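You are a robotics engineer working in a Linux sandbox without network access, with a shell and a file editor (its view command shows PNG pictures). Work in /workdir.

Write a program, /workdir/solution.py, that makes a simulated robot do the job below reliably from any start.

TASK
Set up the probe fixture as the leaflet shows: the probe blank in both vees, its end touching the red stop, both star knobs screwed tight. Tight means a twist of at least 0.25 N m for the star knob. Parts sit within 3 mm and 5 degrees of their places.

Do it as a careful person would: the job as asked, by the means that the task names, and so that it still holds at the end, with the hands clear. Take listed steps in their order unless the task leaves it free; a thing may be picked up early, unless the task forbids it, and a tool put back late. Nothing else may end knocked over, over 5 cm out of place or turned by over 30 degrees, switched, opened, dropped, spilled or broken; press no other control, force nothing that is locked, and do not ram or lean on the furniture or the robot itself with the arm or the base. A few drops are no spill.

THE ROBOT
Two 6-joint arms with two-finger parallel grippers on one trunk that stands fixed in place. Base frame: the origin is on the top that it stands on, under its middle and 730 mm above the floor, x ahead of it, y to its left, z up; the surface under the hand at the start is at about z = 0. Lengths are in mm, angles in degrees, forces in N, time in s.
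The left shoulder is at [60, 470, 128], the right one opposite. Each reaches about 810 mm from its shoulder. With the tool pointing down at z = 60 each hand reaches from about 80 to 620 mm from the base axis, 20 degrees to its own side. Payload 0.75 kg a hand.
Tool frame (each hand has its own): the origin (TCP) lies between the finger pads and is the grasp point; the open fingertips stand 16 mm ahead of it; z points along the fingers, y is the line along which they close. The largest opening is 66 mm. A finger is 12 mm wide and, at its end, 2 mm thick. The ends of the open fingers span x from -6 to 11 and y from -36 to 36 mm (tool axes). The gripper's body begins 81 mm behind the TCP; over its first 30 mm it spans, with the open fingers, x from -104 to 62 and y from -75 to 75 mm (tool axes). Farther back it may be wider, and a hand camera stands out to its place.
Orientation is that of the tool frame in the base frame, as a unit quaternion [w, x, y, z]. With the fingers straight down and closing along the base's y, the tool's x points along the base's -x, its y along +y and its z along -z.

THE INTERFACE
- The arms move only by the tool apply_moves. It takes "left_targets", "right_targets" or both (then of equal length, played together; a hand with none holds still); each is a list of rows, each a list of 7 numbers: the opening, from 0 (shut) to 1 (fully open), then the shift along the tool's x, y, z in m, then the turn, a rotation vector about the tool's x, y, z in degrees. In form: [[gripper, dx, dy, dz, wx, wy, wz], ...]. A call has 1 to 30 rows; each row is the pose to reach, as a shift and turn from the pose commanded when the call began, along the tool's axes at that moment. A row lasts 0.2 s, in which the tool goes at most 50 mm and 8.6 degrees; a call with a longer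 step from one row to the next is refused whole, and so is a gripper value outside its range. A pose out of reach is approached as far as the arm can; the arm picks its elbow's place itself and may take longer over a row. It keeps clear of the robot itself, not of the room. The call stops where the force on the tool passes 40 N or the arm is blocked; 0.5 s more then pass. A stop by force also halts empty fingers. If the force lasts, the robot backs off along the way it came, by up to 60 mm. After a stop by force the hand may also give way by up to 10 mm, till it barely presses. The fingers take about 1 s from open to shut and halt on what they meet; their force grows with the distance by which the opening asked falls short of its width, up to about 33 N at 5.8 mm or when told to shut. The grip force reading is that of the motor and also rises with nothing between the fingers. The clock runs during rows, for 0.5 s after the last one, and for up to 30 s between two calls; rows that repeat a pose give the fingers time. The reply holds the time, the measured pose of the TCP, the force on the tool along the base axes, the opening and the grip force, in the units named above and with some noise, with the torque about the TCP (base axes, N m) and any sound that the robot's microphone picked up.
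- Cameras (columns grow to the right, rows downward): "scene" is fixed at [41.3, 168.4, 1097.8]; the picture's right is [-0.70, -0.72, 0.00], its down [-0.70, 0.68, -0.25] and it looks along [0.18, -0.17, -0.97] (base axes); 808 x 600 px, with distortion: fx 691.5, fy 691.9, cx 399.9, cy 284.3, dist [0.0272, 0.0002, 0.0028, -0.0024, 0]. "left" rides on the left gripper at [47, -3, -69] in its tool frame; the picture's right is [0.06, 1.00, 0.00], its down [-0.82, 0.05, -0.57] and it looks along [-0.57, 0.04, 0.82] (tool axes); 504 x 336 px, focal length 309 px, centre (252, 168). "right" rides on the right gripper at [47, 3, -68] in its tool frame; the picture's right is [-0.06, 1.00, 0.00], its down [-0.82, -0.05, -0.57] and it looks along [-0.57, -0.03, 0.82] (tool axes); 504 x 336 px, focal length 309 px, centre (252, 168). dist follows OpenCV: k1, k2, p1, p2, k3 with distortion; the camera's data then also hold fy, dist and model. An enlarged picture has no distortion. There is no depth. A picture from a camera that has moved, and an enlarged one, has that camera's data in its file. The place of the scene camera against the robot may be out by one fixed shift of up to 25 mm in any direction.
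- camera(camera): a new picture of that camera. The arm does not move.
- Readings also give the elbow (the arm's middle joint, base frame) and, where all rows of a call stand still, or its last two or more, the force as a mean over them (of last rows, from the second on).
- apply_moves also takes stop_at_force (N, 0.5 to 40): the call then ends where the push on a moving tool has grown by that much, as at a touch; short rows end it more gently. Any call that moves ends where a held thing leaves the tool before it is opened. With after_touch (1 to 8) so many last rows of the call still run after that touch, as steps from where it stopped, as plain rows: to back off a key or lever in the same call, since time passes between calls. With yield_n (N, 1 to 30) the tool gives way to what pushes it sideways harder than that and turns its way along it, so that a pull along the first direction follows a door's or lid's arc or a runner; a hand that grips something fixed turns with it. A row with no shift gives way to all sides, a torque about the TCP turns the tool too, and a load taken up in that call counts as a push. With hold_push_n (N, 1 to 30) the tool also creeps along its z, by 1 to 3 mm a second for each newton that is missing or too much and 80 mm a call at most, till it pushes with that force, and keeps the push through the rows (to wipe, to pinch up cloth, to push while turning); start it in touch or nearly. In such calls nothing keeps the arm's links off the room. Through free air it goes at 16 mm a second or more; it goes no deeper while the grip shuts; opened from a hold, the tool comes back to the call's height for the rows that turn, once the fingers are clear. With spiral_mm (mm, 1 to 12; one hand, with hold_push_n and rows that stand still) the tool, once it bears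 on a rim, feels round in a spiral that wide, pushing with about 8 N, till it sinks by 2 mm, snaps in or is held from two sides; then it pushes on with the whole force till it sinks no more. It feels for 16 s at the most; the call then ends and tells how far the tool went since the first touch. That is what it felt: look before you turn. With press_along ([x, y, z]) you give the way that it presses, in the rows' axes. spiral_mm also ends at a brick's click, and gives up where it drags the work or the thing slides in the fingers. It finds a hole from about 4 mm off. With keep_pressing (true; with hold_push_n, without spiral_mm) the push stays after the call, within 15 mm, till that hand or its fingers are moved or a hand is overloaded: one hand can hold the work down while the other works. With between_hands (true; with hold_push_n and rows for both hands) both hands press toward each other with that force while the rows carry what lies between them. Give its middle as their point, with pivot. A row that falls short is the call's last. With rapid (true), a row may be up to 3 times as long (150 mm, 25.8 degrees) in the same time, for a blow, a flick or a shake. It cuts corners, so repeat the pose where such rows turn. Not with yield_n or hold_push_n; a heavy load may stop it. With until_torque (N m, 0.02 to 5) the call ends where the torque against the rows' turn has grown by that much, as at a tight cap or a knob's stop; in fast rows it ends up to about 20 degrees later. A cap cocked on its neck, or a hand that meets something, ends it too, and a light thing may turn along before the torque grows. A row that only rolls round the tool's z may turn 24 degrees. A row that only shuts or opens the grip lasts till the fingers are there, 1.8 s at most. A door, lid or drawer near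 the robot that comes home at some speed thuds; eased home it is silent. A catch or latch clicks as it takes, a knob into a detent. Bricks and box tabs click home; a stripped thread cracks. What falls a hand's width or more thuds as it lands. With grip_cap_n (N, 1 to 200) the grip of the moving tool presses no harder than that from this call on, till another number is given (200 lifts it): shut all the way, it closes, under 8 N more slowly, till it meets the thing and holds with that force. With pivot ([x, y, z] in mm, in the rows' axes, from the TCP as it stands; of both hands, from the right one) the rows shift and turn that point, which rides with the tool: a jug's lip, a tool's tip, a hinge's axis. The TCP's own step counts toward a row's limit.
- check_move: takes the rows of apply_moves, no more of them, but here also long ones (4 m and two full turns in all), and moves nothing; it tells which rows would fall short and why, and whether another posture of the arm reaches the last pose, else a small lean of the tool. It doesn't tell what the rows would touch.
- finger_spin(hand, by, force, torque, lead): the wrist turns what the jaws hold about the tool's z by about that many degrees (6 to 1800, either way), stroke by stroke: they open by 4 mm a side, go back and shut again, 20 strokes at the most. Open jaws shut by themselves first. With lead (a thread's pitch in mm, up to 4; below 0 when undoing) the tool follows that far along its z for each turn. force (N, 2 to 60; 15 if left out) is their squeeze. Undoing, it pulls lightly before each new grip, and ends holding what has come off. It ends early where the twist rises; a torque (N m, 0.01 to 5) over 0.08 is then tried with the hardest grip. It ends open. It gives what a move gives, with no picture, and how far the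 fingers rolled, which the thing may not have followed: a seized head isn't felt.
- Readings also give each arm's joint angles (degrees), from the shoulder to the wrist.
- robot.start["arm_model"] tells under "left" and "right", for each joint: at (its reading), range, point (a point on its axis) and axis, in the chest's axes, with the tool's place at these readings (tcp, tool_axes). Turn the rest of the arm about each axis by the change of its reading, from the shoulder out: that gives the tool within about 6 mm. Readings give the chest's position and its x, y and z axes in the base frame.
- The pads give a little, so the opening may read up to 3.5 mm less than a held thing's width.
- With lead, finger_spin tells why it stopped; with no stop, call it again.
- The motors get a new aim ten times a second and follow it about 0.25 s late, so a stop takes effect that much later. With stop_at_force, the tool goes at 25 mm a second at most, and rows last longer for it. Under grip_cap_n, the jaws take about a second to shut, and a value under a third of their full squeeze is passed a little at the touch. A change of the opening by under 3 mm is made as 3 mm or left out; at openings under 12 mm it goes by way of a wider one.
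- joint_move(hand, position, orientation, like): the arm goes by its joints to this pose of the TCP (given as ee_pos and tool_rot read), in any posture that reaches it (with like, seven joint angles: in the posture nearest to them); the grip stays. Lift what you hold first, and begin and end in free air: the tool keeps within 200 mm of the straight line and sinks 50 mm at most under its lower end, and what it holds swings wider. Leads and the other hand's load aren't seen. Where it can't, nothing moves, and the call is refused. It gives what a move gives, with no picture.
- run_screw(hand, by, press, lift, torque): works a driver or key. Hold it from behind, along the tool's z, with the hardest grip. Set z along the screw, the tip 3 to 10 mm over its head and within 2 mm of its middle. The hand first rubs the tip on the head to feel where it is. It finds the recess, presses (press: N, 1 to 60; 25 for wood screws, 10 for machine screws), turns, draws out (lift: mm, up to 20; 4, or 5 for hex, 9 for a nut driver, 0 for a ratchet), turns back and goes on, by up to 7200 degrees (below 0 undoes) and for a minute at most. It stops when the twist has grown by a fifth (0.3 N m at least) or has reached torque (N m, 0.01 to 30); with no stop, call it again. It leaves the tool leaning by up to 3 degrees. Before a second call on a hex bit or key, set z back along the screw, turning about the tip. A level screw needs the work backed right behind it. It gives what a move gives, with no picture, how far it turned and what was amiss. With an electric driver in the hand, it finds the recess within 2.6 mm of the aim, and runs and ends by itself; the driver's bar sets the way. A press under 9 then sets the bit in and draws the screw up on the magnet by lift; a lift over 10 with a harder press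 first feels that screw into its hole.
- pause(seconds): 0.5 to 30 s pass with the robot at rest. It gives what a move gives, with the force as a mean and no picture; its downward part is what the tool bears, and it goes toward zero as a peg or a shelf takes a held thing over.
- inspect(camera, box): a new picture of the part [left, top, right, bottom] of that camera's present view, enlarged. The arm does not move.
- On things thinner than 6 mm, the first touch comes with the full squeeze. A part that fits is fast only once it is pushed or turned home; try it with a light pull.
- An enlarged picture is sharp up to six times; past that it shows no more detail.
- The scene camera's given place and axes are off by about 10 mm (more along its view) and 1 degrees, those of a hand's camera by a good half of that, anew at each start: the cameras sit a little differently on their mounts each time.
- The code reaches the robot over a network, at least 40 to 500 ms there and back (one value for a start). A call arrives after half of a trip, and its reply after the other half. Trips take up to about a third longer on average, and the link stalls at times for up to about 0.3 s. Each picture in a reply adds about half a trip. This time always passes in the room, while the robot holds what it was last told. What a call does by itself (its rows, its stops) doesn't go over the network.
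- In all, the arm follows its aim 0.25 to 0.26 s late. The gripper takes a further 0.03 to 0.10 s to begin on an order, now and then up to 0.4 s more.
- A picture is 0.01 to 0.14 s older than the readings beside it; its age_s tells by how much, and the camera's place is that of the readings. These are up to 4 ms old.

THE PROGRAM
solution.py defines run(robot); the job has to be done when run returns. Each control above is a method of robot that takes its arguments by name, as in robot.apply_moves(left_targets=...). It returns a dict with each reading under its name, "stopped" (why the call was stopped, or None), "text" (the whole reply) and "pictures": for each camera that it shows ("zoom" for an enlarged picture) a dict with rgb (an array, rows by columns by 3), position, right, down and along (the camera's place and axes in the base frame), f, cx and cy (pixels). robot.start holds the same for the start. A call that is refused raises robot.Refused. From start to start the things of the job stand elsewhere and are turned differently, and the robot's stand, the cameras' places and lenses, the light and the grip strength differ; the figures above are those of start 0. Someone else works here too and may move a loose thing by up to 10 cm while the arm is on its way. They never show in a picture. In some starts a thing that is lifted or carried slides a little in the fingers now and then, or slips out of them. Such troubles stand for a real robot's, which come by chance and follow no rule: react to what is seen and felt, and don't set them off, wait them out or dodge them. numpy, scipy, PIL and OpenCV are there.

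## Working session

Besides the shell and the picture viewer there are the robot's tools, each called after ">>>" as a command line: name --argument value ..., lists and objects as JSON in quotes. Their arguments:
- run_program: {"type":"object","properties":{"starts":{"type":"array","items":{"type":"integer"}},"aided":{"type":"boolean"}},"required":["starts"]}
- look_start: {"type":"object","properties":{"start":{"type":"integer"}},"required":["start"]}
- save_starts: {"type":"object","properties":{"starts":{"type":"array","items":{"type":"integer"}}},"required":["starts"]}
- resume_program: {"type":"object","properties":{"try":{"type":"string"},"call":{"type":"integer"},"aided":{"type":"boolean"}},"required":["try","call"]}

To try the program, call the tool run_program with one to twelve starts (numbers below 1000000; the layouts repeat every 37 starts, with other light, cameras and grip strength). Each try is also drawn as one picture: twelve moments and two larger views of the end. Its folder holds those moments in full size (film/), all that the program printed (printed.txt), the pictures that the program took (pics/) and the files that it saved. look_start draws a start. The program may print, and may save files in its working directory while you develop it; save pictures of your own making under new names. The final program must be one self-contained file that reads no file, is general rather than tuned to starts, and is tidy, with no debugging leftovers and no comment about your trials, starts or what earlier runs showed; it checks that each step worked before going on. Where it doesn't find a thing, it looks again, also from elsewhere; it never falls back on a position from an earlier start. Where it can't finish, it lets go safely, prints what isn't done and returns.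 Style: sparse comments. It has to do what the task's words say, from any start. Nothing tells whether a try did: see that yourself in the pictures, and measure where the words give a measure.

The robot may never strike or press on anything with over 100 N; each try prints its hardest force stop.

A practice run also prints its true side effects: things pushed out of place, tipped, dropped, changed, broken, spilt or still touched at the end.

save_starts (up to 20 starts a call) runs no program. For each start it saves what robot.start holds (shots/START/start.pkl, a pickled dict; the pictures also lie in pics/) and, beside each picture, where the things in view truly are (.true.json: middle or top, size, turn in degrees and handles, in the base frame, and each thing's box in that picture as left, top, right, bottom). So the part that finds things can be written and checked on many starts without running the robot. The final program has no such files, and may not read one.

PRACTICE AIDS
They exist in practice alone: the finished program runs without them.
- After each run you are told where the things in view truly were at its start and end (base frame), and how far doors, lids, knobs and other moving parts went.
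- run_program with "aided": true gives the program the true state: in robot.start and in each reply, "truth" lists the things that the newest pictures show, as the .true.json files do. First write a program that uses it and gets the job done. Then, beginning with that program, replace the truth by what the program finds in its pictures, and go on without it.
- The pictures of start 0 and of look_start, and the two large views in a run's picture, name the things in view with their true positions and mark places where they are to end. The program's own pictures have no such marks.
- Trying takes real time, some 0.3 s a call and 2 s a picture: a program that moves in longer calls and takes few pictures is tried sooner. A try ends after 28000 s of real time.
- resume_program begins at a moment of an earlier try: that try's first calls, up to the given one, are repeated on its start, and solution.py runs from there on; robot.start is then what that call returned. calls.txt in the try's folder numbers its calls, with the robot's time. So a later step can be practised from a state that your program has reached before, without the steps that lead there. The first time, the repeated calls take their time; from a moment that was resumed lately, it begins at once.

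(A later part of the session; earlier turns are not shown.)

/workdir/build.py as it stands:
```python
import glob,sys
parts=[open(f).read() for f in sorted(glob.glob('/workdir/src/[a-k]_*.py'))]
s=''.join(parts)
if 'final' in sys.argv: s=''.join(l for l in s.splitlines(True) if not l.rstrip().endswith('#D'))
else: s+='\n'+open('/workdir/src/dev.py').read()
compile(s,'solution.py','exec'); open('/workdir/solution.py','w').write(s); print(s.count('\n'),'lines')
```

```bash
cd /workdir; n=$(grep -n "^class Job" solution.py | cut -d: -f1); sed -n "$((n-20)),\$p" solution.py
```

```text
                break
        raise Unfinished(f"a {kind.name} was not found")


STOP_SHORT = 7.0
KNOB_PITCH, KNOB_TORQUE, KNOB_OPENING = 1.25, 0.4, 52.0
PINCH = FINGERTIP - 4 * UP


class Load:
    """A part in the fingers: its pose in tool axes, and the likeness by which the grasp was planned."""

    def __init__(self, part, T, likeness, width):
        self.part, self.kind, self.T, self.likeness, self.width = part, part.kind, T, likeness, width

    @property
    def holds(self):
        return inv(self.T @ self.likeness)[None], np.array([self.width]), np.zeros(1)


class Job(Scene):
    """Handles the parts; slack is the gap at the blank's end that still passes for a touch."""

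    slack = 0.4

    def gauge(self, arm):
        """Measures the part in the fingers, where it may have slid or turned."""
        load, shape, pose, terrain = arm.held, arm.held.kind.shape, arm.pose, self.terrain()

        def cover(eye, X):
            return terrain.hides(apply(pose, eye), apply(pose, X))

        if arm.width < load.width - 5:
            raise Mishap(f"the {load.kind.name} left the fingers")
        view = arm.look(apply(pose @ load.T, shape.centre), min(2.2 * shape.radius + 10, 100))
        view.set_pose(arm.rig.mount)
        search, slides = Search(load.kind, [view]), np.array([(x, 0, z) for x in range(-6, 7) for z in range(-8, 9, 2)])
        poses = [fit_pose(shape, load.T, [view], (2, 1.2, 0.8, 0.5), information(0.7, 1.5, 0.7, 1.2, 0.4, 1.2), cover)]
        for angle in range(-28, 29, 4):
            trials = shifted([nudged(load.T, np.r_[0, angle, 0, 0, 0, 0], PINCH)] * len(slides), slides)
            merit = search.merit(*search.as_guesses(trials), 1.2) - 0.01 * np.linalg.norm(slides, axis=1)
            poses.append(fit_pose(shape, trials[merit.argmax()], [view], (1.5, 1, 0.6), information(0.7, 3, 0.7, 2, 0.4, 2), cover))
        shares, moves = np.array([support(shape, T, [view], cover)[0] for T in poses]), poses @ inv(load.T)
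        doubts = [0.008 * np.linalg.norm(rotvec(D[:3, :3])) + 0.03 * np.linalg.norm(apply(D, PINCH) - PINCH) for D in moves]
        best = (shares - doubts - 0.04 * (np.arange(len(poses)) > 0)).argmax()
        if shares[best] > 0.25:
            load.T = poses[best]
        elif arm.width < max(load.width - 4, 0.8):
            raise Mishap(f"the {load.kind.name} is not in the fingers")

    def come_near(self, arm, part, tool, offset):
        """Travels to an offset from a tool pose; a pose that proves out of reach is shunned for that part."""
        try:
            self.travel(arm, shifted(tool, offset))
            arm.check_reach(tool)
        except OutOfReach:
            part.shunned.append((arm, tool))
            raise

    def reach_for(self, arm, part, tool, width):
        """Brings the open fingers round a part."""
        kind, terrain, grasp, way = part.kind, self.terrain(part), inv(part.T) @ tool, way_out(arm, tool)
        arm.grip = min(opening_for(terrain, tool, width) / FULL_WIDTH, 1)
        self.come_near(arm, part, tool, 40 * way)
        views, part.views = part.views, []
        for height in (40, 14):
            views = views + [arm.look(part.centre, min(2 * kind.shape.radius + 20, 110))]
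            T = fitted(kind, part.T, views, terrain)
            share = support(kind.shape, T, views[-1:], terrain.hides)[0]
            if share < part.faintest and height == 40:
                part.faintest = 0.6 * share
                raise Mishap(f"the {kind.name} is no longer where it was")
            part.T, tool = T, T @ grasp
            if height == 40:
                arm.place(shifted(tool, 24 * way), pace=12)
                arm.place(shifted(tool, 14 * way))
        arm.place(shifted(tool, 5 * way), free=False)
        short = arm.place(tool, free=False)[2]
        if abs(short) > 1.3:
            extra = np.clip(short, 0, 3)
            short = arm.place(shifted(tool, -extra * UP), free=False)[2] - extra
        if short > 2.5:
            part.shunned.append((arm, tool))
            raise Mishap(f"the fingers met something beside the {kind.name}")

    def grip(self, arm, part, grasp, tool):
        kind, width = part.kind, part.kind.widths[grasp]
        likeness = inv(part.T) @ tool @ inv(kind.grasps[grasp])
        self.reach_for(arm, part, tool, width)
        arm.open_to(0)
        T = inv(arm.pose) @ part.T
        pinch, across = apply(T @ likeness, kind.pinches[grasp]), (T @ likeness @ kind.grasps[grasp])[:3, 1]
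        if not width - 5 < arm.width < width + 3:
            part.shunned.append((arm, tool))
            raise Mishap(f"the fingers did not close on the {kind.name} as they should")
        arm.hold(Load(part, nudged(T, np.r_[np.degrees(np.cross(across, [0, 1, 0])), 0, -pinch[1], 0], pinch), likeness, width))

    def fetch(self, part, goal):
        """Picks a part up for its way to a goal; returns the arm and where to take the part next."""
        for _ in range(6):
            arm, grasp, tool, target = plan_transfer(self.arms, self.terrain(part), self.mat, part, goal)
            try:
                self.grip(arm, part, grasp, tool)
            except OutOfReach:
                part.shunned.append((arm, tool))
                if part.views:
                    continue
                raise
            part.favour = 1
            arm.slide(shifted(arm.pose, 50 * (UP if self.bare.under(part.centre, 6) else way_out(arm, arm.pose))), 12)
            self.gauge(arm)
            return arm, target
        raise Mishap(f"the {part.kind.name} is out of reach")

    def release(self, arm):
        """Opens just wide enough and draws the fingers up."""
        load = arm.held
        load.part.T = arm.pose @ load.T
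        arm.hold(None)
        arm.open_to(opening_for(self.terrain(load.part), arm.pose, load.width))
        arm.slide(shifted(arm.pose, 45 * way_out(arm, arm.pose)), 12)

    def hover(self, arm, goal, rise):
        """Carries the load to above a goal; returns the likeness of the goal that suits the arm."""
        load = arm.held
        for _ in range(3):
            station = Station([arm], self.terrain(), load.part, goal, load.holds)
            if np.isfinite(station.costs[0, 0]):
                with contextlib.suppress(OutOfReach):
                    self.come_near(arm, load.part, station.tools[0, 0], rise * UP)
                    return inv(goal) @ station.tools[0, 0] @ load.T
        raise Mishap(f"the {load.kind.name} cannot be put down as it is held")

    def set_down(self, arm, goal):
        """Puts the load on the mat; one that may roll is let go without being pressed down."""
        goal, kind = goal @ self.hover(arm, goal, 25), arm.held.kind
        self.gauge(arm)
        tool, point = shifted(goal, (1 if kind.rolls(goal) else -0.4) * UP) @ inv(arm.held.T), apply(arm.held.T, kind.shape.centre)
        for height in (12, 4):
            arm.place(shifted(tool, height * UP), point)
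        short = arm.place(tool, point, 3, False)[2]
        if short > 1.5:
            arm.place(shifted(tool, -min(short - 0.7, 2.5) * UP), point, 3, False)
        self.release(arm)

    def line_up(self, arm, seat):
        """Hovers over a seat with the load and the plate freshly measured; returns the load's pose when home."""
        load = arm.held
        likeness, before = self.hover(arm, self.plate.T @ seat, load.kind.entry + 20), load.T
        self.gauge(arm)
        if not self.check_plate(arm, arm.look()) or np.linalg.norm(rotvec(load.T[:3, :3] @ before[:3, :3].T)) > 4:
            likeness = self.hover(arm, self.plate.T @ seat, load.kind.entry + 20)
            self.gauge(arm)
        return self.plate.T @ seat @ likeness

    def engage(self, arm, goal):
        """Lowers the load a little way onto its mate; tells whether it went in."""
        load, kind = arm.held, arm.held.kind
        tool, point = goal @ inv(load.T), apply(load.T, kind.point)
        for _ in range(3):
            arm.place(shifted(tool, (kind.entry + 10) * UP), point)
            error = arm.place(shifted(tool, (kind.entry + 3) * UP), point)
            if np.hypot(*error[:2]) < 1:
                break
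        for extra in (0, 2):
            error = arm.place(shifted(tool, (max(kind.entry - 4, 0) - extra) * UP), point, 3, False)
            if error[2] - extra < 2:
                return np.hypot(*error[:2]) < 2.5
        return False

    def lower(self, arm, goal):
        """Lowers the engaged load home, with a slight twist where it sticks; tells whether it is in far enough to let go."""
        load, kind = arm.held, arm.held.kind
        point = apply(load.T, kind.point)
        for turn in (0, 2.5, -2.5, 5, -5):
            tool = nudged(goal, np.r_[turn * UP, 0, 0, 0], apply(goal, kind.point)) @ inv(load.T)
            for height in (10, 5, -1):
                if apply(arm.pose, point)[2] - apply(tool, point)[2] > height + 2.5 or height < 0:
                    error = arm.place(shifted(tool, height * UP), point, 5, False)
                    if np.hypot(*error[:2]) > 3.5:
                        return False
                    if error[2] > 2.8:
                        break
            if error[2] <= 2.8:
                break
            arm.place(shifted(arm.pose, 3 * UP), point, 3, False)
        self.gauge(arm)
        return (apply(arm.pose @ load.T, kind.point) - apply(goal, kind.point))[2] < max(kind.entry - 6, 3.5)

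    def insert(self, arm, seat):
        """Carries the load to its seat and leaves it there; after some misses it is tried a little to the sides."""
        for offset in [np.zeros(3)] * 3 + [1.3 * heading(a) for a in (0, 120, 240)]:
            goal = shifted(self.line_up(arm, seat), offset)
            if self.engage(arm, goal) and self.lower(arm, goal):
                if arm.held.kind is BLANK:
                    self.push_to_stop(arm)
                return self.release(arm)
            arm.slide(shifted(arm.pose, (goal - arm.pose @ arm.held.T)[2, 3] * UP + (arm.held.kind.entry + 12) * UP), 8, False)
        raise Mishap(f"the {arm.held.kind.name} would not go in")

    def push_to_stop(self, arm):
        """Slides the held blank along the vees; tells whether the hand was held back."""
        start, way = arm.pose, self.plate.T[:3, 0]
        for length in range(4, 23, 3):
            behind = -arm.place(shifted(start, length * way + 0.3 * UP), pace=2, free=False) @ way
            if behind > 3.5:
                return True
        return False

    def measure_seated(self, arm, part, seat):
        """Looks at a part on its mate; returns how far it is from sitting right, or infinity if it is not there."""
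        kind, terrain, span = part.kind, self.terrain(part), min(2 * part.kind.shape.radius + 25, 110)
        goal = self.plate.T @ seat
        goal = goal @ min(kind.likenesses, key=lambda L: np.linalg.norm(goal @ L - part.T))
        views, part.views = [arm.look(apply(goal, kind.shape.centre), span)], []
        for _ in range(2):
            views += self.circle(arm, apply(goal, kind.shape.centre), 140, 1, span, views)
            spins = spun(42)[:6] if kind is KNOB else [frame()]
            trials = [shifted(goal @ L, height * UP) for height in np.arange(0, kind.entry + 10 * (kind is KNOB) + 1, 2.0) for L in spins]
            trials.sort(key=lambda T: -support(kind.shape, T, views, terrain.hides)[0])
            trials = [fit_pose(kind.shape, T, views, (1.5, 1, 0.6), information(1, 1, 3, 1, 1, 1.5), terrain.hides) for T in trials[:5] + [goal]]
            shares = [support(kind.shape, T, views, terrain.hides)[0] for T in trials]
            T = trials[int(np.argmax(shares))]
            off, tilt = apply(T, kind.point) - apply(goal, kind.point), np.linalg.norm(rotvec(T[:3, :3] @ goal[:3, :3].T)[:2])
            if max(shares) > 0.35:
                part.T, part.views = T, views
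                return max(off[2], np.hypot(*off[:2]) - 1.5 - 4 * (kind is BLANK), tilt - 2.5)
        return np.inf

    def install(self, kind, seat):
        """Brings a loose part to a seat, or a step nearer to it; returns the part once it sits there."""
        part = self.locate(kind)
        aim = shifted(seat, [-STOP_SHORT * (kind is BLANK), 0, 0])
        goal = self.plate.T @ aim
        arm, target = self.fetch(part, goal)
        if target is not goal:
            return self.set_down(arm, target)
        self.insert(arm, aim)
        if self.measure_seated(arm, part, seat) < (4 if kind is KNOB else 1.8):
            part.seat, part.views, part.shunned = seat, [], []
            return part

    def seated(self, kind):
        return [part for part in self.parts if part.kind is kind and part.seat is not None]

    def gap_to_stop(self, blank):
        """Measures the blank's end where it shows against the red of the stop."""
        (stop,), line = self.seated(STOP), self.plate.T @ blank.seat
        point = apply(line, [0, 0, BLANK_LENGTH])
        views = self.circle(self.nearest_arm(point), point, 130, 2, 36, facing=line[:3, 2])
        stop.T = fit_pose(STOP.shape, stop.T, views, (1, 0.6, 0.4), information(0.5, 0.5, 1, 1, 1, 0.5), self.terrain(stop).hides)
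        line = fit_pose(BLANK.shape, line, views, (1, 0.6, 0.4), information(0.1, 0.1, 0.1, 0.7, 0.7, 0.3), self.terrain(blank).hides)
        gaps = []
        for view in views:
            axis = apply(line, np.arange(BLANK_LENGTH - 12, BLANK_LENGTH + 3, 0.1)[:, None] * UP)
            across = unit(np.cross(view.eye - point, line[:3, 2]))
            strip = axis + 2 * np.cross(line[:3, 2], across) + np.linspace(-0.7, 0.7, 5)[:, None, None] * across
            red = is_red(view.tones(view.project(strip))).mean(0)
            end = axis[np.argmin(np.cumsum(red - 0.5))]
            gaps.append(np.linalg.norm((end - apply(stop.T, [0, 0, 33]))[:2]) - STOP_RADIUS - BLANK_CHAMFER)
        return np.mean(gaps)

    def butt(self, blank):
        """Tells whether the blank's end touches the stop, after a push if it is not seen to; the first look is the strictest."""
        slack, self.slack = self.slack, 0.8
        if -0.8 < self.gap_to_stop(blank) < slack:
            return True
        station = Station(self.arms, self.terrain(blank), blank, blank.T, BLANK.holds())
        a, grasp = np.unravel_index(station.costs.argmin(), station.costs.shape)
        if not np.isfinite(station.costs[a, grasp]):
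            return False
        arm = self.arms[a]
        blank.views = self.circle(arm, blank.centre, 140, 1, 70)
        self.grip(arm, blank, grasp, station.tools[a, grasp])
        try:
            return self.push_to_stop(arm)
        finally:
            self.release(arm)

    def spinning_pose(self, knob):
        """The arm that suits best, its pose round the knob at the start of a stroke, and that stroke's length."""
        terrain, rolls, choices = self.terrain(knob), np.arange(-150, 151, 15), []
        middle = apply(self.plate.T @ knob.seat, (KNOB_SEAT - THREAD_START + 11) * UP)
        for arm in self.arms:
            for lean in (0, 2, 4, 6):
                R = tool_axes(azimuth(middle - arm.chain.shoulder), lean)
                tools = np.array([frame(R @ rot(roll * UP), middle - FINGERTIP[2] * R[:, 2]) for roll in rolls])
                costs = posture_cost(arm, tools) + crowding_cost(terrain, tools, np.full(len(rolls), KNOB_OPENING))
                costs += lean + 2 * sum(other is arm for other, _ in knob.shunned)
                for free, in ndimage.find_objects(ndimage.label(np.isfinite(costs))[0]):
                    if np.ptp(rolls[free]) >= 60:
                        choices.append((costs[free].mean() + 900 / np.ptp(rolls[free]), arm, tools[free][0], np.ptp(rolls[free])))
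        if not choices:
            raise Unfinished("a star knob is out of reach for turning")
        return min(choices, key=lambda choice: choice[0])[1:]

    def screw(self, arm, tool, stroke):
        """Turns the knob stroke by stroke, slowly once it resists; tells whether it stood against the full twist."""
        left, firm = 1.3 * 360 * (THREAD_START - KNOB_SEAT) / KNOB_PITCH, False
        while left > 0:
            error = arm.place(tool, FINGERTIP[2] * UP, free=False)
            start = arm.q[5]
            arm.open_to(0)
            if error[2] > 6 or not 34 < arm.width < 43:
                raise Mishap("the fingers did not close round the star knob")
            stop = arm.roll(60, 2.5, until_torque=KNOB_TORQUE) if firm else arm.roll(stroke, 12, until_torque=KNOB_TORQUE / 2)
            turned = arm.q[5] - start
            arm.open_to(KNOB_OPENING)
            if stop:
                arm.rebase()
            if arm.roll(start - arm.q[5]):
                arm.rebase()
                raise Mishap("the hand met something beside the star knob")
            resisted = "torque" in (stop or "")
            if resisted and firm:
                return True
            left, firm = left - max(turned, 60), resisted
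        return False

    def tighten(self, knob):
        arm, tool, stroke = self.spinning_pose(knob)
        arm.grip, above = KNOB_OPENING / FULL_WIDTH, raised(arm, tool, apply(tool, FINGERTIP)[2] + 42)
        self.come_near(arm, knob, tool, (above - tool)[:3, 3])
        if not self.check_plate(arm, arm.look()):
            return False
        arm.slide(shifted(tool, 6 * UP), 8, False)
        tight = self.screw(arm, tool, stroke)
        arm.slide(above, 12)
        return self.measure_seated(arm, knob, shifted(knob.seat, (KNOB_SEAT - THREAD_START) * UP)) < 1.5 and tight

    def recover(self, arm):
        """Sets down what the arm still holds and lifts it clear."""
        for _ in range(3):
            with contextlib.suppress(Mishap):
                load = arm.held
                if load and arm.width > max(load.width - 5, 0.8):
                    arm.slide(shifted(arm.pose, 35 * UP), 10, False)
                    self.gauge(arm)
                    stations = relay_stations([arm], self.terrain(), self.mat, load.part, load.holds)
                    stations.append(Station([arm], self.terrain(), load.part, load.part.T, load.holds, 12))
                    self.set_down(arm, min(stations, key=lambda station: station.costs[0, 0] + station.toll).T)
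                break
        if arm.held:
            part, T = arm.held.part, arm.pose @ arm.held.T
            part.T = shifted(T, (self.bare.floor[self.bare.cells(T[:3, 3])] - part.kind.lowest(T)) * UP)
            arm.hold(None)
        with contextlib.suppress(Mishap):
            if arm.grip == 0:
                arm.open_to(arm.width + 12)
            if apply(arm.pose, FINGERTIP)[2] < 100:
                arm.slide(shifted(arm.pose, 40 * way_out(arm, arm.pose)), 12, False)

    def persist(self, tries, step, *details):
        """Repeats a step until it has worked; after a mishap the hand is freed and things are looked at anew."""
        trouble = "the step did not work"
        for _ in range(tries):
            try:
                if result := step(*details):
                    return result
            except (Mishap, self.arms[0].robot.Refused) as mishap:
                trouble = str(mishap)
                for part in self.parts:
                    part.views = []
                if self.busy:
                    self.recover(self.busy)
        raise Unfinished(trouble)


def run(robot):
    job = Job(robot)
    left = [f"{kind.name} {k + 1} of {len(kind.seats)}" for kind in STEPS for k in range(len(kind.seats))]
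    try:
        job.survey()
        for kind in STEPS:
            if kind in (STRAP, KNOB):
                job.persist(4, job.butt, *job.seated(BLANK))
            for seat in kind.seats:
                part = job.persist(16, job.install, kind, seat)
                if kind is KNOB:
                    job.persist(6, job.tighten, part)
                left.pop(0)
        print("The probe fixture is set up.")
    except (Unfinished, Mishap, robot.Refused) as reason:
        print(f"Stopped: {reason}. Not done: {', '.join(left)}.")
    for arm in job.arms:
        with contextlib.suppress(Mishap, robot.Refused):
            job.recover(arm)
            job.park(arm)
```

```bash
cd /workdir; export OMP_NUM_THREADS=1; grep -n "candidates" src/*.py | head; sed -i 's/\btrials\b/candidates/g' src/j_job.py; python build.py final; python lint.py | grep -v "unused local"; grep -c -i trial solution.py; awk '{ if (length($0) > m) m = length($0) } END { print m }' solution.py; cp solution.py old/solution_final_a.py; mkdir -p old/src_run024; cp src/*.py old/src_run024/
```

```text
2234 lines
never read: ['better', 'cover', 'marks', 'shifts']
0
161
```

>>> run_program --starts '[222,223,224,225,226,227,228,229,231,232,233,236]' --aided false

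```text
start 222: the program ran to its end; ended at 1416 s after 861 calls; force stops 0; side effects: none; picture: runs/024_start222/film.png
truly, at the start (base frame, mm): tooling plate middle [250.0, 57.0, 37.0], turned 36.0 degrees; dowel pin middle [224.0, 452.0, 24.0], turned -59.0 degrees; dowel pin middle [254.0, 223.0, 4.0], turned -155.0 degrees; dowelled vee block middle [445.0, 436.0, 20.0], turned 65.0 degrees; heel post middle [374.0, -287.0, 31.0], turned -155.0 degrees; strap clamp middle [272.0, -157.0, 15.0], turned 71.0 degrees; thick washer middle [237.0, -315.0, 19.0], turned -90.0 degrees; dowelled vee block middle [345.0, 469.0, 20.0], turned -77.0 degrees; heel post middle [246.0, -265.0, 31.0], turned 19.0 degrees; strap clamp middle [261.0, -221.0, 15.0], turned 104.0 degrees; thick washer middle [237.0, -355.0, 19.0], turned -90.0 degrees; end stop middle [499.0, -368.0, 10.0], turned 88.0 degrees; height setter middle [346.0, -215.0, 26.0], turned -67.0 degrees; probe blank middle [401.0, 363.0, 31.0], turned -90.0 degrees; star knob middle [411.0, -145.0, 22.0], turned 125.0 degrees; star knob middle [354.0, -344.0, 22.0], turned 28.0 degrees
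truly, at the end (base frame, mm): tooling plate middle [250.0, 57.0, 37.0], turned 36.0 degrees; dowel pin middle [315.0, 53.0, 23.0], turned -117.0 degrees; dowelled vee block middle [305.0, 66.0, 33.0], turned 36.0 degrees; heel post middle [262.0, 126.0, 32.0], turned 115.0 degrees; strap clamp middle [283.0, 98.0, 51.0], turned 36.0 degrees; dowelled vee block middle [225.0, 7.0, 33.0], turned -144.0 degrees; heel post middle [181.0, 66.0, 32.0], turned 59.0 degrees; strap clamp middle [202.0, 38.0, 51.0], turned 36.0 degrees; end stop middle [354.0, 102.0, 32.0], turned -45.0 degrees; height setter middle [148.0, 19.0, 27.0], turned -86.0 degrees; probe blank middle [266.0, 37.0, 43.0], turned -144.0 degrees; star knob middle [200.0, 41.0, 73.0], turned 68.0 degrees; star knob middle [280.0, 100.0, 73.0], turned 21.0 degrees; vee block board middle [321.0, 363.0, 17.0], turned -90.0 degrees; black hose middle [311.0, 547.0, 4.0]; black plug middle [206.0, 529.0, 7.0], turned 90.0 degrees
The probe fixture is set up.

start 223: the program ran to its end; ended at 1684 s after 1025 calls; force stops 0; side effects: none; picture: runs/024_start223/film.png
truly, at the start (base frame, mm): tooling plate middle [400.0, 77.0, 37.0], turned -108.0 degrees; dowel pin middle [264.0, 432.0, 24.0], turned 167.0 degrees; dowel pin middle [240.0, 454.0, 24.0], turned 68.0 degrees; dowel pin middle [313.0, 299.0, 24.0], turned -127.0 degrees; dowel pin middle [334.0, 273.0, 24.0], turned 28.0 degrees; dowelled vee block middle [505.0, 416.0, 18.0], turned 112.0 degrees; heel post middle [429.0, -338.0, 31.0], turned -162.0 degrees; strap clamp middle [336.0, -165.0, 15.0], turned -90.0 degrees; thick washer middle [287.0, -315.0, 19.0], turned -90.0 degrees; dowelled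 vee block middle [506.0, 300.0, 18.0], turned 67.0 degrees; heel post middle [501.0, -388.0, 22.0], turned -128.0 degrees; strap clamp middle [255.0, -179.0, 15.0], turned -165.0 degrees; thick washer middle [287.0, -355.0, 19.0], turned -90.0 degrees; end stop middle [480.0, -249.0, 31.0], turned 16.0 degrees; height setter middle [384.0, -245.0, 26.0], turned -107.0 degrees; probe blank middle [445.0, 365.0, 31.0], turned -90.0 degrees
truly, at the end (base frame, mm): tooling plate middle [400.0, 77.0, 37.0], turned -108.0 degrees; dowel pin middle [345.0, 42.0, 23.0], turned -154.0 degrees; dowelled vee block middle [361.0, 37.0, 33.0], turned 72.0 degrees; heel post middle [461.0, 110.0, 32.0], turned 138.0 degrees; strap clamp middle [428.0, 120.0, 51.0], turned -108.0 degrees; thick washer middle [401.0, 24.0, 58.0], turned -171.0 degrees; dowelled vee block middle [391.0, 132.0, 33.0], turned 72.0 degrees; heel post middle [431.0, 14.0, 32.0], turned 149.0 degrees; strap clamp middle [397.0, 25.0, 51.0], turned -108.0 degrees; thick washer middle [432.0, 120.0, 58.0], turned 8.0 degrees; end stop middle [342.0, -20.0, 32.0], turned 114.0 degrees; height setter middle [461.0, 168.0, 27.0], turned -22.0 degrees; probe blank middle [376.0, 84.0, 43.0], turned -108.0 degrees; star knob middle [401.0, 24.0, 73.0], turned -57.0 degrees; star knob middle [431.0, 119.0, 73.0], turned -75.0 degrees; vee block board middle [365.0, 365.0, 17.0], turned -90.0 degrees
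The probe fixture is set up.

start 224: the program ran to its end; ended at 1726 s after 970 calls; force stops 0; side effects: none; picture: runs/024_start224/film.png
truly, at the start (base frame, mm): tooling plate middle [331.0, 75.0, 37.0], turned -115.0 degrees; dowel pin middle [247.0, 481.0, 24.0], turned -86.0 degrees; dowel pin middle [267.0, 293.0, 24.0], turned -128.0 degrees; dowel pin middle [248.0, 262.0, 24.0], turned -55.0 degrees; dowelled vee block middle [359.0, 279.0, 20.0], turned -170.0 degrees; heel post middle [366.0, -196.0, 31.0], turned -180.0 degrees; strap clamp middle [203.0, -171.0, 15.0], turned -86.0 degrees; thick washer middle [215.0, -327.0, 19.0], turned -93.0 degrees; dowelled vee block middle [451.0, 386.0, 19.0], turned 130.0 degrees; heel post middle [317.0, -273.0, 31.0], turned 80.0 degrees; strap clamp middle [269.0, -235.0, 15.0], turned -93.0 degrees; thick washer middle [213.0, -367.0, 19.0], turned -93.0 degrees; end stop middle [436.0, -300.0, 12.0], turned 104.0 degrees; height setter middle [435.0, -206.0, 17.0], turned -86.0 degrees; probe blank middle [395.0, 365.0, 31.0], turned -90.0 degrees; star knob middle [416.0, -123.0, 13.0], turned -108.0 degrees
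truly, at the end (base frame, mm): tooling plate middle [331.0, 75.0, 37.0], turned -115.0 degrees; dowel pin middle [315.0, 138.0, 23.0], turned -145.0 degrees; dowel pin middle [272.0, 48.0, 23.0], turned -136.0 degrees; dowelled vee block middle [330.0, 131.0, 33.0], turned -115.0 degrees; heel post middle [396.0, 100.0, 32.0], turned -2.0 degrees; strap clamp middle [364.0, 114.0, 51.0], turned -115.0 degrees; thick washer middle [325.0, 22.0, 58.0], turned 17.0 degrees; dowelled vee block middle [287.0, 40.0, 33.0], turned -115.0 degrees; heel post middle [353.0, 9.0, 32.0], turned 52.0 degrees; strap clamp middle [322.0, 24.0, 51.0], turned -116.0 degrees; thick washer middle [368.0, 112.0, 58.0], turned -26.0 degrees; end stop middle [261.0, -14.0, 32.0], turned 8.0 degrees; height setter middle [403.0, 157.0, 27.0], turned 106.0 degrees; probe blank middle [308.0, 84.0, 43.0], turned -115.0 degrees; star knob middle [325.0, 23.0, 73.0], turned 173.0 degrees; star knob middle [368.0, 113.0, 73.0], turned 98.0 degrees
The probe fixture is set up.

start 225: the program ran to its end; ended at 1573 s after 890 calls; force stops 0; side effects: none; picture: runs/024_start225/film.png
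truly, at the start (base frame, mm): tooling plate middle [277.0, -2.0, 37.0], turned -21.0 degrees; dowel pin middle [340.0, 399.0, 24.0], turned -128.0 degrees; dowel pin middle [183.0, 438.0, 4.0], turned 88.0 degrees; dowel pin middle [320.0, 223.0, 24.0], turned -87.0 degrees; dowel pin middle [338.0, 273.0, 24.0], turned 122.0 degrees; dowelled vee block middle [426.0, 398.0, 20.0], turned 166.0 degrees; heel post middle [413.0, -186.0, 31.0], turned -71.0 degrees; strap clamp middle [333.0, -174.0, 15.0], turned -112.0 degrees; thick washer middle [294.0, -361.0, 19.0], turned -89.0 degrees; dowelled vee block middle [418.0, 189.0, 18.0], turned -171.0 degrees; heel post middle [402.0, -245.0, 31.0], turned -37.0 degrees; strap clamp middle [254.0, -277.0, 15.0], turned -79.0 degrees; thick washer middle [295.0, -401.0, 19.0], turned -89.0 degrees; end stop middle [484.0, -119.0, 10.0], turned 178.0 degrees; height setter middle [476.0, -406.0, 26.0], turned 32.0 degrees; probe blank middle [461.0, 320.0, 31.0], turned -92.0 degrees
truly, at the end (base frame, mm): tooling plate middle [277.0, -2.0, 37.0], turned -21.0 degrees; dowel pin middle [228.0, 8.0, 23.0], turned 60.0 degrees; dowelled vee block middle [222.0, -8.0, 33.0], turned -21.0 degrees; heel post middle [247.0, 61.0, 32.0], turned -42.0 degrees; strap clamp middle [235.0, 28.0, 51.0], turned -21.0 degrees; thick washer middle [329.0, -4.0, 58.0], turned -45.0 degrees; dowelled vee block middle [315.0, -43.0, 33.0], turned 159.0 degrees; heel post middle [341.0, 26.0, 32.0], turned -7.0 degrees; strap clamp middle [328.0, -7.0, 51.0], turned -20.0 degrees; thick washer middle [236.0, 31.0, 58.0], turned -36.0 degrees; end stop middle [372.0, -64.0, 32.0], turned -77.0 degrees; height setter middle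 [189.0, 63.0, 27.0], turned 109.0 degrees; probe blank middle [269.0, -26.0, 43.0], turned -21.0 degrees; star knob middle [330.0, -4.0, 73.0], turned -99.0 degrees; star knob middle [236.0, 31.0, 73.0], turned -6.0 degrees; black plug middle [256.0, 479.0, 7.0], turned 90.0 degrees
The probe fixture is set up.

start 226: the program ran to its end; ended at 1531 s after 869 calls; force stops 0; side effects: none; picture: runs/024_start226/film.png
truly, at the start (base frame, mm): tooling plate middle [234.0, 55.0, 37.0], turned 135.0 degrees; dowel pin middle [241.0, 464.0, 24.0], turned -29.0 degrees; dowel pin middle [196.0, 476.0, 24.0], turned -35.0 degrees; dowel pin middle [262.0, 307.0, 24.0], turned 154.0 degrees; dowel pin middle [283.0, 358.0, 24.0], turned -92.0 degrees; dowelled vee block middle [448.0, 404.0, 18.0], turned -58.0 degrees; heel post middle [372.0, -331.0, 31.0], turned 17.0 degrees; strap clamp middle [214.0, -177.0, 15.0], turned -112.0 degrees; thick washer middle [232.0, -335.0, 19.0], turned -83.0 degrees; dowelled vee block middle [430.0, 290.0, 20.0], turned -45.0 degrees; heel post middle [370.0, -382.0, 31.0], turned -137.0 degrees; strap clamp middle [270.0, -235.0, 15.0], turned -83.0 degrees; thick washer middle [237.0, -375.0, 19.0], turned -83.0 degrees; end stop middle [384.0, -106.0, 22.0], turned 175.0 degrees; height setter middle [431.0, -297.0, 26.0], turned -111.0 degrees; probe blank middle [390.0, 358.0, 31.0], turned -92.0 degrees
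truly, at the end (base frame, mm): tooling plate middle [234.0, 55.0, 37.0], turned 134.0 degrees; dowel pin middle [229.0, 120.0, 23.0], turned -91.0 degrees; dowel pin middle [299.0, 49.0, 23.0], turned -122.0 degrees; dowelled vee block middle [217.0, 108.0, 33.0], turned 134.0 degrees; heel post middle [165.0, 57.0, 32.0], turned 45.0 degrees; strap clamp middle [189.0, 82.0, 51.0], turned 134.0 degrees; thick washer middle [187.0, 79.0, 58.0], turned 172.0 degrees; dowelled vee block middle [287.0, 37.0, 33.0], turned -46.0 degrees; heel post middle [235.0, -14.0, 32.0], turned -93.0 degrees; strap clamp middle [259.0, 10.0, 51.0], turned 134.0 degrees; thick washer middle [257.0, 8.0, 58.0], turned 99.0 degrees; end stop middle [175.0, 151.0, 32.0], turned 123.0 degrees; height setter middle [286.0, -41.0, 27.0], turned -72.0 degrees; probe blank middle [252.0, 73.0, 43.0], turned -46.0 degrees; star knob middle [187.0, 79.0, 73.0], turned -14.0 degrees; star knob middle [257.0, 7.0, 73.0], turned -64.0 degrees
The probe fixture is set up.

start 227: the program ran to its end; ended at 1389 s after 849 calls; force stops 0; side effects: none; picture: runs/024_start227/film.png
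truly, at the start (base frame, mm): tooling plate middle [319.0, 127.0, 37.0], turned -3.0 degrees; dowel pin middle [292.0, 366.0, 24.0], turned 2.0 degrees; dowel pin middle [291.0, 261.0, 24.0], turned -121.0 degrees; dowel pin middle [245.0, 290.0, 24.0], turned -90.0 degrees; dowelled vee block middle [433.0, 297.0, 20.0], turned 163.0 degrees; heel post middle [453.0, -337.0, 22.0], turned -47.0 degrees; strap clamp middle [287.0, -135.0, 15.0], turned 25.0 degrees; thick washer middle [237.0, -315.0, 19.0], turned -90.0 degrees; dowelled vee block middle [350.0, 308.0, 20.0], turned 100.0 degrees; heel post middle [362.0, -234.0, 17.0], turned 92.0 degrees; strap clamp middle [286.0, -220.0, 15.0], turned -90.0 degrees; thick washer middle [237.0, -355.0, 19.0], turned -90.0 degrees; end stop middle [330.0, -389.0, 22.0], turned 9.0 degrees; height setter middle [389.0, -366.0, 26.0], turned 27.0 degrees; probe blank middle [395.0, 365.0, 31.0], turned -90.0 degrees; star knob middle [287.0, -270.0, 22.0], turned -99.0 degrees
truly, at the end (base frame, mm): tooling plate middle [319.0, 127.0, 37.0], turned -3.0 degrees; dowel pin middle [267.0, 87.0, 23.0], turned -44.0 degrees; dowel pin middle [367.0, 83.0, 23.0], turned 173.0 degrees; dowelled vee block middle [368.0, 100.0, 33.0], turned -3.0 degrees; heel post middle [371.0, 173.0, 32.0], turned -104.0 degrees; strap clamp middle [270.0, 143.0, 51.0], turned -3.0 degrees; thick washer middle [270.0, 146.0, 58.0], turned -140.0 degrees; dowelled vee block middle [268.0, 105.0, 33.0], turned -3.0 degrees; heel post middle [271.0, 177.0, 32.0], turned 27.0 degrees; strap clamp middle [370.0, 138.0, 51.0], turned -3.0 degrees; thick washer middle [370.0, 142.0, 58.0], turned 90.0 degrees; end stop middle [428.0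, 97.0, 32.0], turned -116.0 degrees; height setter middle [215.0, 162.0, 27.0], turned -85.0 degrees; probe blank middle [318.0, 102.0, 43.0], turned -3.0 degrees; star knob middle [270.0, 146.0, 73.0], turned -151.0 degrees; star knob middle [370.0, 142.0, 73.0], turned -147.0 degrees
The probe fixture is set up.

start 228: the program ran to its end; ended at 1423 s after 785 calls; force stops 0; side effects: none; picture: runs/024_start228/film.png
truly, at the start (base frame, mm): tooling plate middle [285.0, 55.0, 37.0], turned -90.0 degrees; dowel pin middle [294.0, 433.0, 24.0], turned -20.0 degrees; dowel pin middle [192.0, 477.0, 24.0], turned -145.0 degrees; dowel pin middle [254.0, 235.0, 15.0], turned 114.0 degrees; dowel pin middle [271.0, 297.0, 24.0], turned 60.0 degrees; dowelled vee block middle [431.0, 394.0, 20.0], turned 167.0 degrees; heel post middle [364.0, -139.0, 31.0], turned -137.0 degrees; strap clamp middle [257.0, -146.0, 15.0], turned -134.0 degrees; thick washer middle [237.0, -315.0, 19.0], turned -90.0 degrees; dowelled vee block middle [344.0, 228.0, 17.0], turned -98.0 degrees; heel post middle [303.0, -339.0, 31.0], turned -177.0 degrees; strap clamp middle [286.0, -220.0, 15.0], turned -90.0 degrees; thick washer middle [237.0, -355.0, 19.0], turned -90.0 degrees; end stop middle [438.0, -389.0, 22.0], turned 5.0 degrees; height setter middle [434.0, -347.0, 26.0], turned 14.0 degrees; probe blank middle [395.0, 365.0, 31.0], turned -90.0 degrees
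truly, at the end (base frame, mm): tooling plate middle [285.0, 55.0, 37.0], turned -90.0 degrees; dowel pin middle [243.0, 5.0, 23.0], turned 95.0 degrees; dowel pin middle [243.0, 105.0, 23.0], turned 34.0 degrees; dowelled vee block middle [260.0, 104.0, 33.0], turned -90.0 degrees; heel post middle [333.0, 5.0, 32.0], turned -146.0 degrees; strap clamp middle [298.0, 105.0, 51.0], turned -90.0 degrees; thick washer middle [302.0, 5.0, 58.0], turned -114.0 degrees; dowelled vee block middle [260.0, 5.0, 33.0], turned 90.0 degrees; heel post middle [333.0, 105.0, 32.0], turned 82.0 degrees; strap clamp middle [298.0, 4.0, 51.0], turned -89.0 degrees; thick washer middle [302.0, 105.0, 58.0], turned -118.0 degrees; end stop middle [260.0, -55.0, 32.0], turned 56.0 degrees; height setter middle [315.0, 160.0, 27.0], turned 120.0 degrees; probe blank middle [260.0, 54.0, 43.0], turned -90.0 degrees; star knob middle [302.0, 5.0, 73.0], turned 147.0 degrees; star knob middle [302.0, 105.0, 73.0], turned -169.0 degrees
The probe fixture is set up.

start 229: the program ran to its end; ended at 1307 s after 802 calls; force stops 0; side effects: none; picture: runs/024_start229/film.png
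truly, at the start (base frame, mm): tooling plate middle [277.0, 80.0, 37.0], turned 12.0 degrees; dowel pin middle [276.0, 393.0, 24.0], turned -7.0 degrees; dowel pin middle [267.0, 441.0, 24.0], turned 171.0 degrees; dowel pin middle [284.0, 306.0, 24.0], turned 45.0 degrees; dowel pin middle [249.0, 233.0, 24.0], turned 119.0 degrees; dowelled vee block middle [308.0, 466.0, 20.0], turned 18.0 degrees; heel post middle [387.0, -150.0, 31.0], turned -58.0 degrees; strap clamp middle [271.0, -141.0, 15.0], turned -127.0 degrees; thick washer middle [237.0, -315.0, 19.0], turned -90.0 degrees; dowelled vee block middle [336.0, 381.0, 20.0], turned 34.0 degrees; heel post middle [444.0, -293.0, 31.0], turned 159.0 degrees; strap clamp middle [286.0, -220.0, 15.0], turned -90.0 degrees; thick washer middle [237.0, -355.0, 19.0], turned -90.0 degrees; end stop middle [452.0, -135.0, 22.0], turned -26.0 degrees; height setter middle [452.0, -253.0, 17.0], turned 45.0 degrees; probe blank middle [389.0, 352.0, 31.0], turned -90.0 degrees
truly, at the end (base frame, mm): tooling plate middle [277.0, 80.0, 37.0], turned 12.0 degrees; dowelled vee block middle [234.0, 44.0, 33.0], turned 13.0 degrees; heel post middle [218.0, 116.0, 32.0], turned -2.0 degrees; strap clamp middle [226.0, 82.0, 51.0], turned 12.0 degrees; thick washer middle [323.0, 108.0, 58.0], turned 133.0 degrees; dowelled vee block middle [331.0, 66.0, 33.0], turned 13.0 degrees; heel post middle [316.0, 138.0, 32.0], turned 77.0 degrees; strap clamp middle [324.0, 104.0, 51.0], turned 12.0 degrees; thick washer middle [225.0, 86.0, 58.0], turned 164.0 degrees; end stop middle [390.0, 79.0, 32.0], turned 2.0 degrees; height setter middle [168.0, 87.0, 27.0], turned 65.0 degrees; probe blank middle [283.0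, 56.0, 43.0], turned 13.0 degrees; star knob middle [322.0, 107.0, 73.0], turned -132.0 degrees; star knob middle [225.0, 86.0, 73.0], turned -69.0 degrees; vee block board middle [308.0, 353.0, 17.0], turned -90.0 degrees; black hose middle [311.0, 547.0, 4.0]
The probe fixture is set up.

start 231: the program ran to its end; ended at 1416 s after 848 calls; force stops 0; side effects: none; picture: runs/024_start231/film.png
truly, at the start (base frame, mm): tooling plate middle [265.0, 120.0, 37.0], turned 165.0 degrees; dowel pin middle [197.0, 485.0, 24.0], turned -36.0 degrees; dowel pin middle [260.0, 387.0, 24.0], turned 21.0 degrees; dowel pin middle [251.0, 361.0, 24.0], turned -21.0 degrees; dowelled vee block middle [320.0, 477.0, 20.0], turned -158.0 degrees; heel post middle [351.0, -191.0, 31.0], turned 11.0 degrees; strap clamp middle [206.0, -137.0, 15.0], turned -131.0 degrees; thick washer middle [235.0, -320.0, 19.0], turned -89.0 degrees; dowelled vee block middle [425.0, 331.0, 20.0], turned -89.0 degrees; heel post middle [408.0, -125.0, 14.0], turned 140.0 degrees; strap clamp middle [281.0, -224.0, 15.0], turned -89.0 degrees; thick washer middle [236.0, -360.0, 19.0], turned -89.0 degrees; end stop middle [282.0, -305.0, 31.0], turned 83.0 degrees; height setter middle [358.0, -340.0, 26.0], turned -63.0 degrees; probe blank middle [383.0, 379.0, 31.0], turned -89.0 degrees; star knob middle [327.0, -288.0, 22.0], turned -89.0 degrees
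truly, at the end (base frame, mm): tooling plate middle [265.0, 120.0, 37.0], turned 165.0 degrees; dowel pin middle [324.0, 148.0, 23.0], turned -71.0 degrees; dowel pin middle [227.0, 173.0, 23.0], turned -24.0 degrees; dowelled vee block middle [319.0, 132.0, 33.0], turned 165.0 degrees; heel post middle [301.0, 61.0, 32.0], turned 32.0 degrees; strap clamp middle [213.0, 120.0, 51.0], turned 165.0 degrees; thick washer middle [309.0, 91.0, 58.0], turned -131.0 degrees; dowelled vee block middle [223.0, 157.0, 33.0], turned -15.0 degrees; heel post middle [204.0, 86.0, 32.0], turned -156.0 degrees; strap clamp middle [310.0, 95.0, 51.0], turned 165.0 degrees; thick washer middle [212.0, 117.0, 58.0], turned -135.0 degrees; end stop middle [165.0, 172.0, 32.0], turned 85.0 degrees; height setter middle [359.0, 64.0, 27.0], turned -31.0 degrees; probe blank middle [271.0, 145.0, 43.0], turned -15.0 degrees; star knob middle [212.0, 116.0, 73.0], turned -100.0 degrees; star knob middle [309.0, 91.0, 73.0], turned 177.0 degrees
The probe fixture is set up.

start 232: the program ran to its end; ended at 1643 s after 845 calls; force stops 0; side effects: none; picture: runs/024_start232/film.png
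truly, at the start (base frame, mm): tooling plate middle [271.0, 84.0, 37.0], turned 134.0 degrees; dowel pin middle [219.0, 418.0, 24.0], turned -54.0 degrees; dowel pin middle [271.0, 443.0, 24.0], turned 128.0 degrees; dowel pin middle [265.0, 365.0, 24.0], turned 17.0 degrees; dowel pin middle [290.0, 256.0, 24.0], turned 81.0 degrees; dowelled vee block middle [451.0, 414.0, 18.0], turned 160.0 degrees; heel post middle [374.0, -252.0, 31.0], turned 10.0 degrees; strap clamp middle [288.0, -203.0, 15.0], turned -33.0 degrees; thick washer middle [237.0, -315.0, 19.0], turned -90.0 degrees; dowelled vee block middle [344.0, 319.0, 20.0], turned -157.0 degrees; heel post middle [413.0, -132.0, 31.0], turned -85.0 degrees; strap clamp middle [179.0, -238.0, 13.0], turned -41.0 degrees; thick washer middle [237.0, -355.0, 19.0], turned -90.0 degrees; end stop middle [302.0, -89.0, 10.0], turned 170.0 degrees; height setter middle [365.0, -296.0, 21.0], turned -91.0 degrees; probe blank middle [395.0, 365.0, 31.0], turned -90.0 degrees
truly, at the end (base frame, mm): tooling plate middle [271.0, 84.0, 37.0], turned 134.0 degrees; dowel pin middle [267.0, 149.0, 23.0], turned -23.0 degrees; dowel pin middle [336.0, 77.0, 23.0], turned 60.0 degrees; dowelled vee block middle [324.0, 65.0, 33.0], turned -46.0 degrees; heel post middle [202.0, 87.0, 32.0], turned 50.0 degrees; strap clamp middle [296.0, 39.0, 51.0], turned 134.0 degrees; thick washer middle [224.0, 108.0, 58.0], turned -172.0 degrees; dowelled vee block middle [254.0, 138.0, 33.0], turned 134.0 degrees; heel post middle [271.0, 15.0, 32.0], turned -116.0 degrees; strap clamp middle [227.0, 112.0, 51.0], turned 134.0 degrees; thick washer middle [294.0, 37.0, 58.0], turned 96.0 degrees; end stop middle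 [213.0, 181.0, 32.0], turned 122.0 degrees; height setter middle [322.0, -12.0, 27.0], turned 142.0 degrees; probe blank middle [289.0, 102.0, 43.0], turned -46.0 degrees; star knob middle [293.0, 36.0, 73.0], turned 18.0 degrees; star knob middle [224.0, 108.0, 73.0], turned 54.0 degrees
The probe fixture is set up.

start 233: the program ran to its end; ended at 1442 s after 906 calls; force stops 0; side effects: none; picture: runs/024_start233/film.png
truly, at the start (base frame, mm): tooling plate middle [284.0, -26.0, 37.0], turned -45.0 degrees; dowel pin middle [219.0, 332.0, 24.0], turned 58.0 degrees; dowel pin middle [177.0, 387.0, 15.0], turned -166.0 degrees; dowel pin middle [281.0, 143.0, 24.0], turned -10.0 degrees; dowel pin middle [266.0, 166.0, 24.0], turned -87.0 degrees; dowelled vee block middle [441.0, 198.0, 20.0], turned 28.0 degrees; heel post middle [264.0, -408.0, 31.0], turned -125.0 degrees; thick washer middle [223.0, -428.0, 19.0], turned -94.0 degrees; dowelled vee block middle [351.0, 383.0, 20.0], turned 174.0 degrees; heel post middle [356.0, -316.0, 17.0], turned 87.0 degrees; strap clamp middle [279.0, -336.0, 15.0], turned -94.0 degrees; thick washer middle [220.0, -468.0, 19.0], turned -94.0 degrees; end stop middle [403.0, -201.0, 10.0], turned -14.0 degrees; height setter middle [444.0, -364.0, 17.0], turned 109.0 degrees; probe blank middle [395.0, 265.0, 31.0], turned -90.0 degrees; star knob middle [322.0, -256.0, 22.0], turned -11.0 degrees
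truly, at the end (base frame, mm): tooling plate middle [284.0, -26.0, 37.0], turned -45.0 degrees; dowelled vee block middle [302.0, -79.0, 33.0], turned -44.0 degrees; heel post middle [282.0, 43.0, 32.0], turned -166.0 degrees; strap clamp middle [329.0, -51.0, 51.0], turned -45.0 degrees; thick washer middle [261.0, 21.0, 58.0], turned 106.0 degrees; dowelled vee block middle [231.0, -9.0, 33.0], turned 136.0 degrees; heel post middle [354.0, -27.0, 32.0], turned 177.0 degrees; strap clamp middle [258.0, 18.0, 51.0], turned -45.0 degrees; thick washer middle [332.0, -50.0, 58.0], turned -29.0 degrees; end stop middle [345.0, -121.0, 32.0], turned -11.0 degrees; height setter middle [230.0, 69.0, 27.0], turned 173.0 degrees; probe blank middle [267.0, -44.0, 43.0], turned -44.0 degrees; star knob middle [332.0, -49.0, 73.0], turned -35.0 degrees; star knob middle [260.0, 21.0, 73.0], turned -76.0 degrees; black hose middle [311.0, 447.0, 4.0]; clamp board middle [305.0, -373.0, 12.0], turned -94.0 degrees
The probe fixture is set up.

start 236: the program ran to its end; ended at 1828 s after 972 calls; force stops 0; side effects: none; picture: runs/024_start236/film.png
truly, at the start (base frame, mm): tooling plate middle [359.0, -12.0, 37.0], turned 72.0 degrees; dowel pin middle [287.0, 387.0, 24.0], turned -168.0 degrees; dowel pin middle [188.0, 433.0, 4.0], turned 91.0 degrees; dowel pin middle [293.0, 288.0, 24.0], turned -11.0 degrees; dowel pin middle [244.0, 185.0, 15.0], turned -41.0 degrees; dowelled vee block middle [330.0, 209.0, 20.0], turned -92.0 degrees; heel post middle [312.0, -162.0, 8.0], turned -135.0 degrees; strap clamp middle [286.0, -215.0, 15.0], turned -90.0 degrees; thick washer middle [237.0, -365.0, 19.0], turned -90.0 degrees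; dowelled vee block middle [344.0, 306.0, 20.0], turned -137.0 degrees; heel post middle [273.0, -379.0, 31.0], turned -157.0 degrees; strap clamp middle [286.0, -270.0, 15.0], turned -90.0 degrees; thick washer middle [237.0, -405.0, 19.0], turned -90.0 degrees; end stop middle [428.0, -156.0, 22.0], turned 29.0 degrees; height setter middle [453.0, -399.0, 17.0], turned -122.0 degrees; probe blank middle [416.0, 329.0, 31.0], turned -89.0 degrees
truly, at the end (base frame, mm): tooling plate middle [359.0, -12.0, 37.0], turned 72.0 degrees; dowel pin middle [415.0, 22.0, 23.0], turned -110.0 degrees; dowelled vee block middle [368.0, -67.0, 33.0], turned 72.0 degrees; heel post middle [298.0, -44.0, 32.0], turned -142.0 degrees; strap clamp middle [363.0, 40.0, 51.0], turned 72.0 degrees; thick washer middle [359.0, 41.0, 58.0], turned 148.0 degrees; dowelled vee block middle [399.0, 27.0, 33.0], turned -108.0 degrees; heel post middle [329.0, 51.0, 32.0], turned 4.0 degrees; strap clamp middle [331.0, -55.0, 51.0], turned 71.0 degrees; thick washer middle [328.0, -54.0, 58.0], turned -134.0 degrees; end stop middle [417.0, 85.0, 32.0], turned -52.0 degrees; height setter middle [298.0, -102.0, 27.0], turned -69.0 degrees; probe blank middle [383.0, -19.0, 43.0], turned -108.0 degrees; star knob middle [327.0, -54.0, 73.0], turned -17.0 degrees; star knob middle [359.0, 41.0, 73.0], turned -133.0 degrees; black hose middle [311.0, 497.0, 4.0]
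The probe fixture is set up.
```

```bash
cd /workdir; ls runs/024_start222; cat runs/024_start222/printed.txt; head -c 1500 runs/024_start222/calls.txt; echo; for d in runs/024_*; do echo $d $(grep -c . $d/calls.txt) $(grep -c -i thud $d/calls.txt) $(grep -c -i crack $d/calls.txt); done; df -h /workdir | tail -1
```

```text
calls.txt
film
film.png
pics
printed.txt
solution.py
The probe fixture is set up.
1 0.9 s joint_move
2 2.5 s apply_moves
3 3.3 s joint_move
4 6.3 s apply_moves
5 7.1 s joint_move
6 12.9 s apply_moves
7 13.0 s camera
8 14.8 s apply_moves
9 14.9 s camera
10 17.3 s apply_moves
11 17.4 s camera
12 20.7 s apply_moves
13 20.7 s camera
14 23.2 s apply_moves
15 23.3 s camera
16 26.2 s apply_moves
17 26.3 s camera
18 29.0 s apply_moves
19 29.1 s camera
20 30.8 s apply_moves
21 30.8 s camera
22 32.5 s apply_moves
23 32.5 s camera
24 34.2 s apply_moves
25 34.3 s camera
26 37.5 s apply_moves
27 37.6 s camera
28 41.3 s apply_moves
29 41.3 s camera
30 43.6 s apply_moves
31 43.6 s camera
32 45.7 s apply_moves
33 45.8 s camera
34 48.6 s apply_moves
35 48.7 s camera
36 50.8 s apply_moves
37 50.8 s camera
38 54.1 s apply_moves
39 54.2 s camera
40 56.4 s apply_moves
41 56.5 s camera
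42 59.4 s apply_moves
43 59.4 s camera
44 65.0 s apply_moves
45 65.8 s joint_move
46 71.4 s apply_moves
47 71.5 s camera
48 73.3 s apply_moves
49 73.4 s camera
50 75.8 s apply_moves
51 75.9 s camera
52 79.1 s apply_moves
53 79.2 s camera
54 81.7 s apply_moves
55 81.7 s camera
56 83.8 s apply_moves
57 83.8 s camera
58 86.1 s apply_moves
59 86.2 s camera
60 87.8 s apply_moves
61 87.9 s camera
62 89.5 s apply_moves
63 89.6 s camera
64 91.2 s apply_moves
65 91.3 s camera
66 94.5 s apply_moves
67 94.6 s camera
68 98.2 s apply_moves
69 98.3 s camera
70 100.8 s apply_moves
71 100.8 s camera
72 102.8 s apply_moves
73 102.9 s camera
74 105.8 s apply_moves
75 105.8 s camera
76 107.8 s apply_moves
77 107.9 
runs/024_start222 861 0 0
runs/024_start223 1025 0 0
runs/024_start224 970 0 0
runs/024_start225 890 0 0
runs/024_start226 869 0 0
runs/024_start227 849 0 0
runs/024_start228 785 0 0
runs/024_start229 802 0 0
runs/024_start231 848 0 0
runs/024_start232 845 0 0
runs/024_start233 906 0 0
runs/024_start236 972 0 0
/dev/vda        252G   15G   67G  18% /
```

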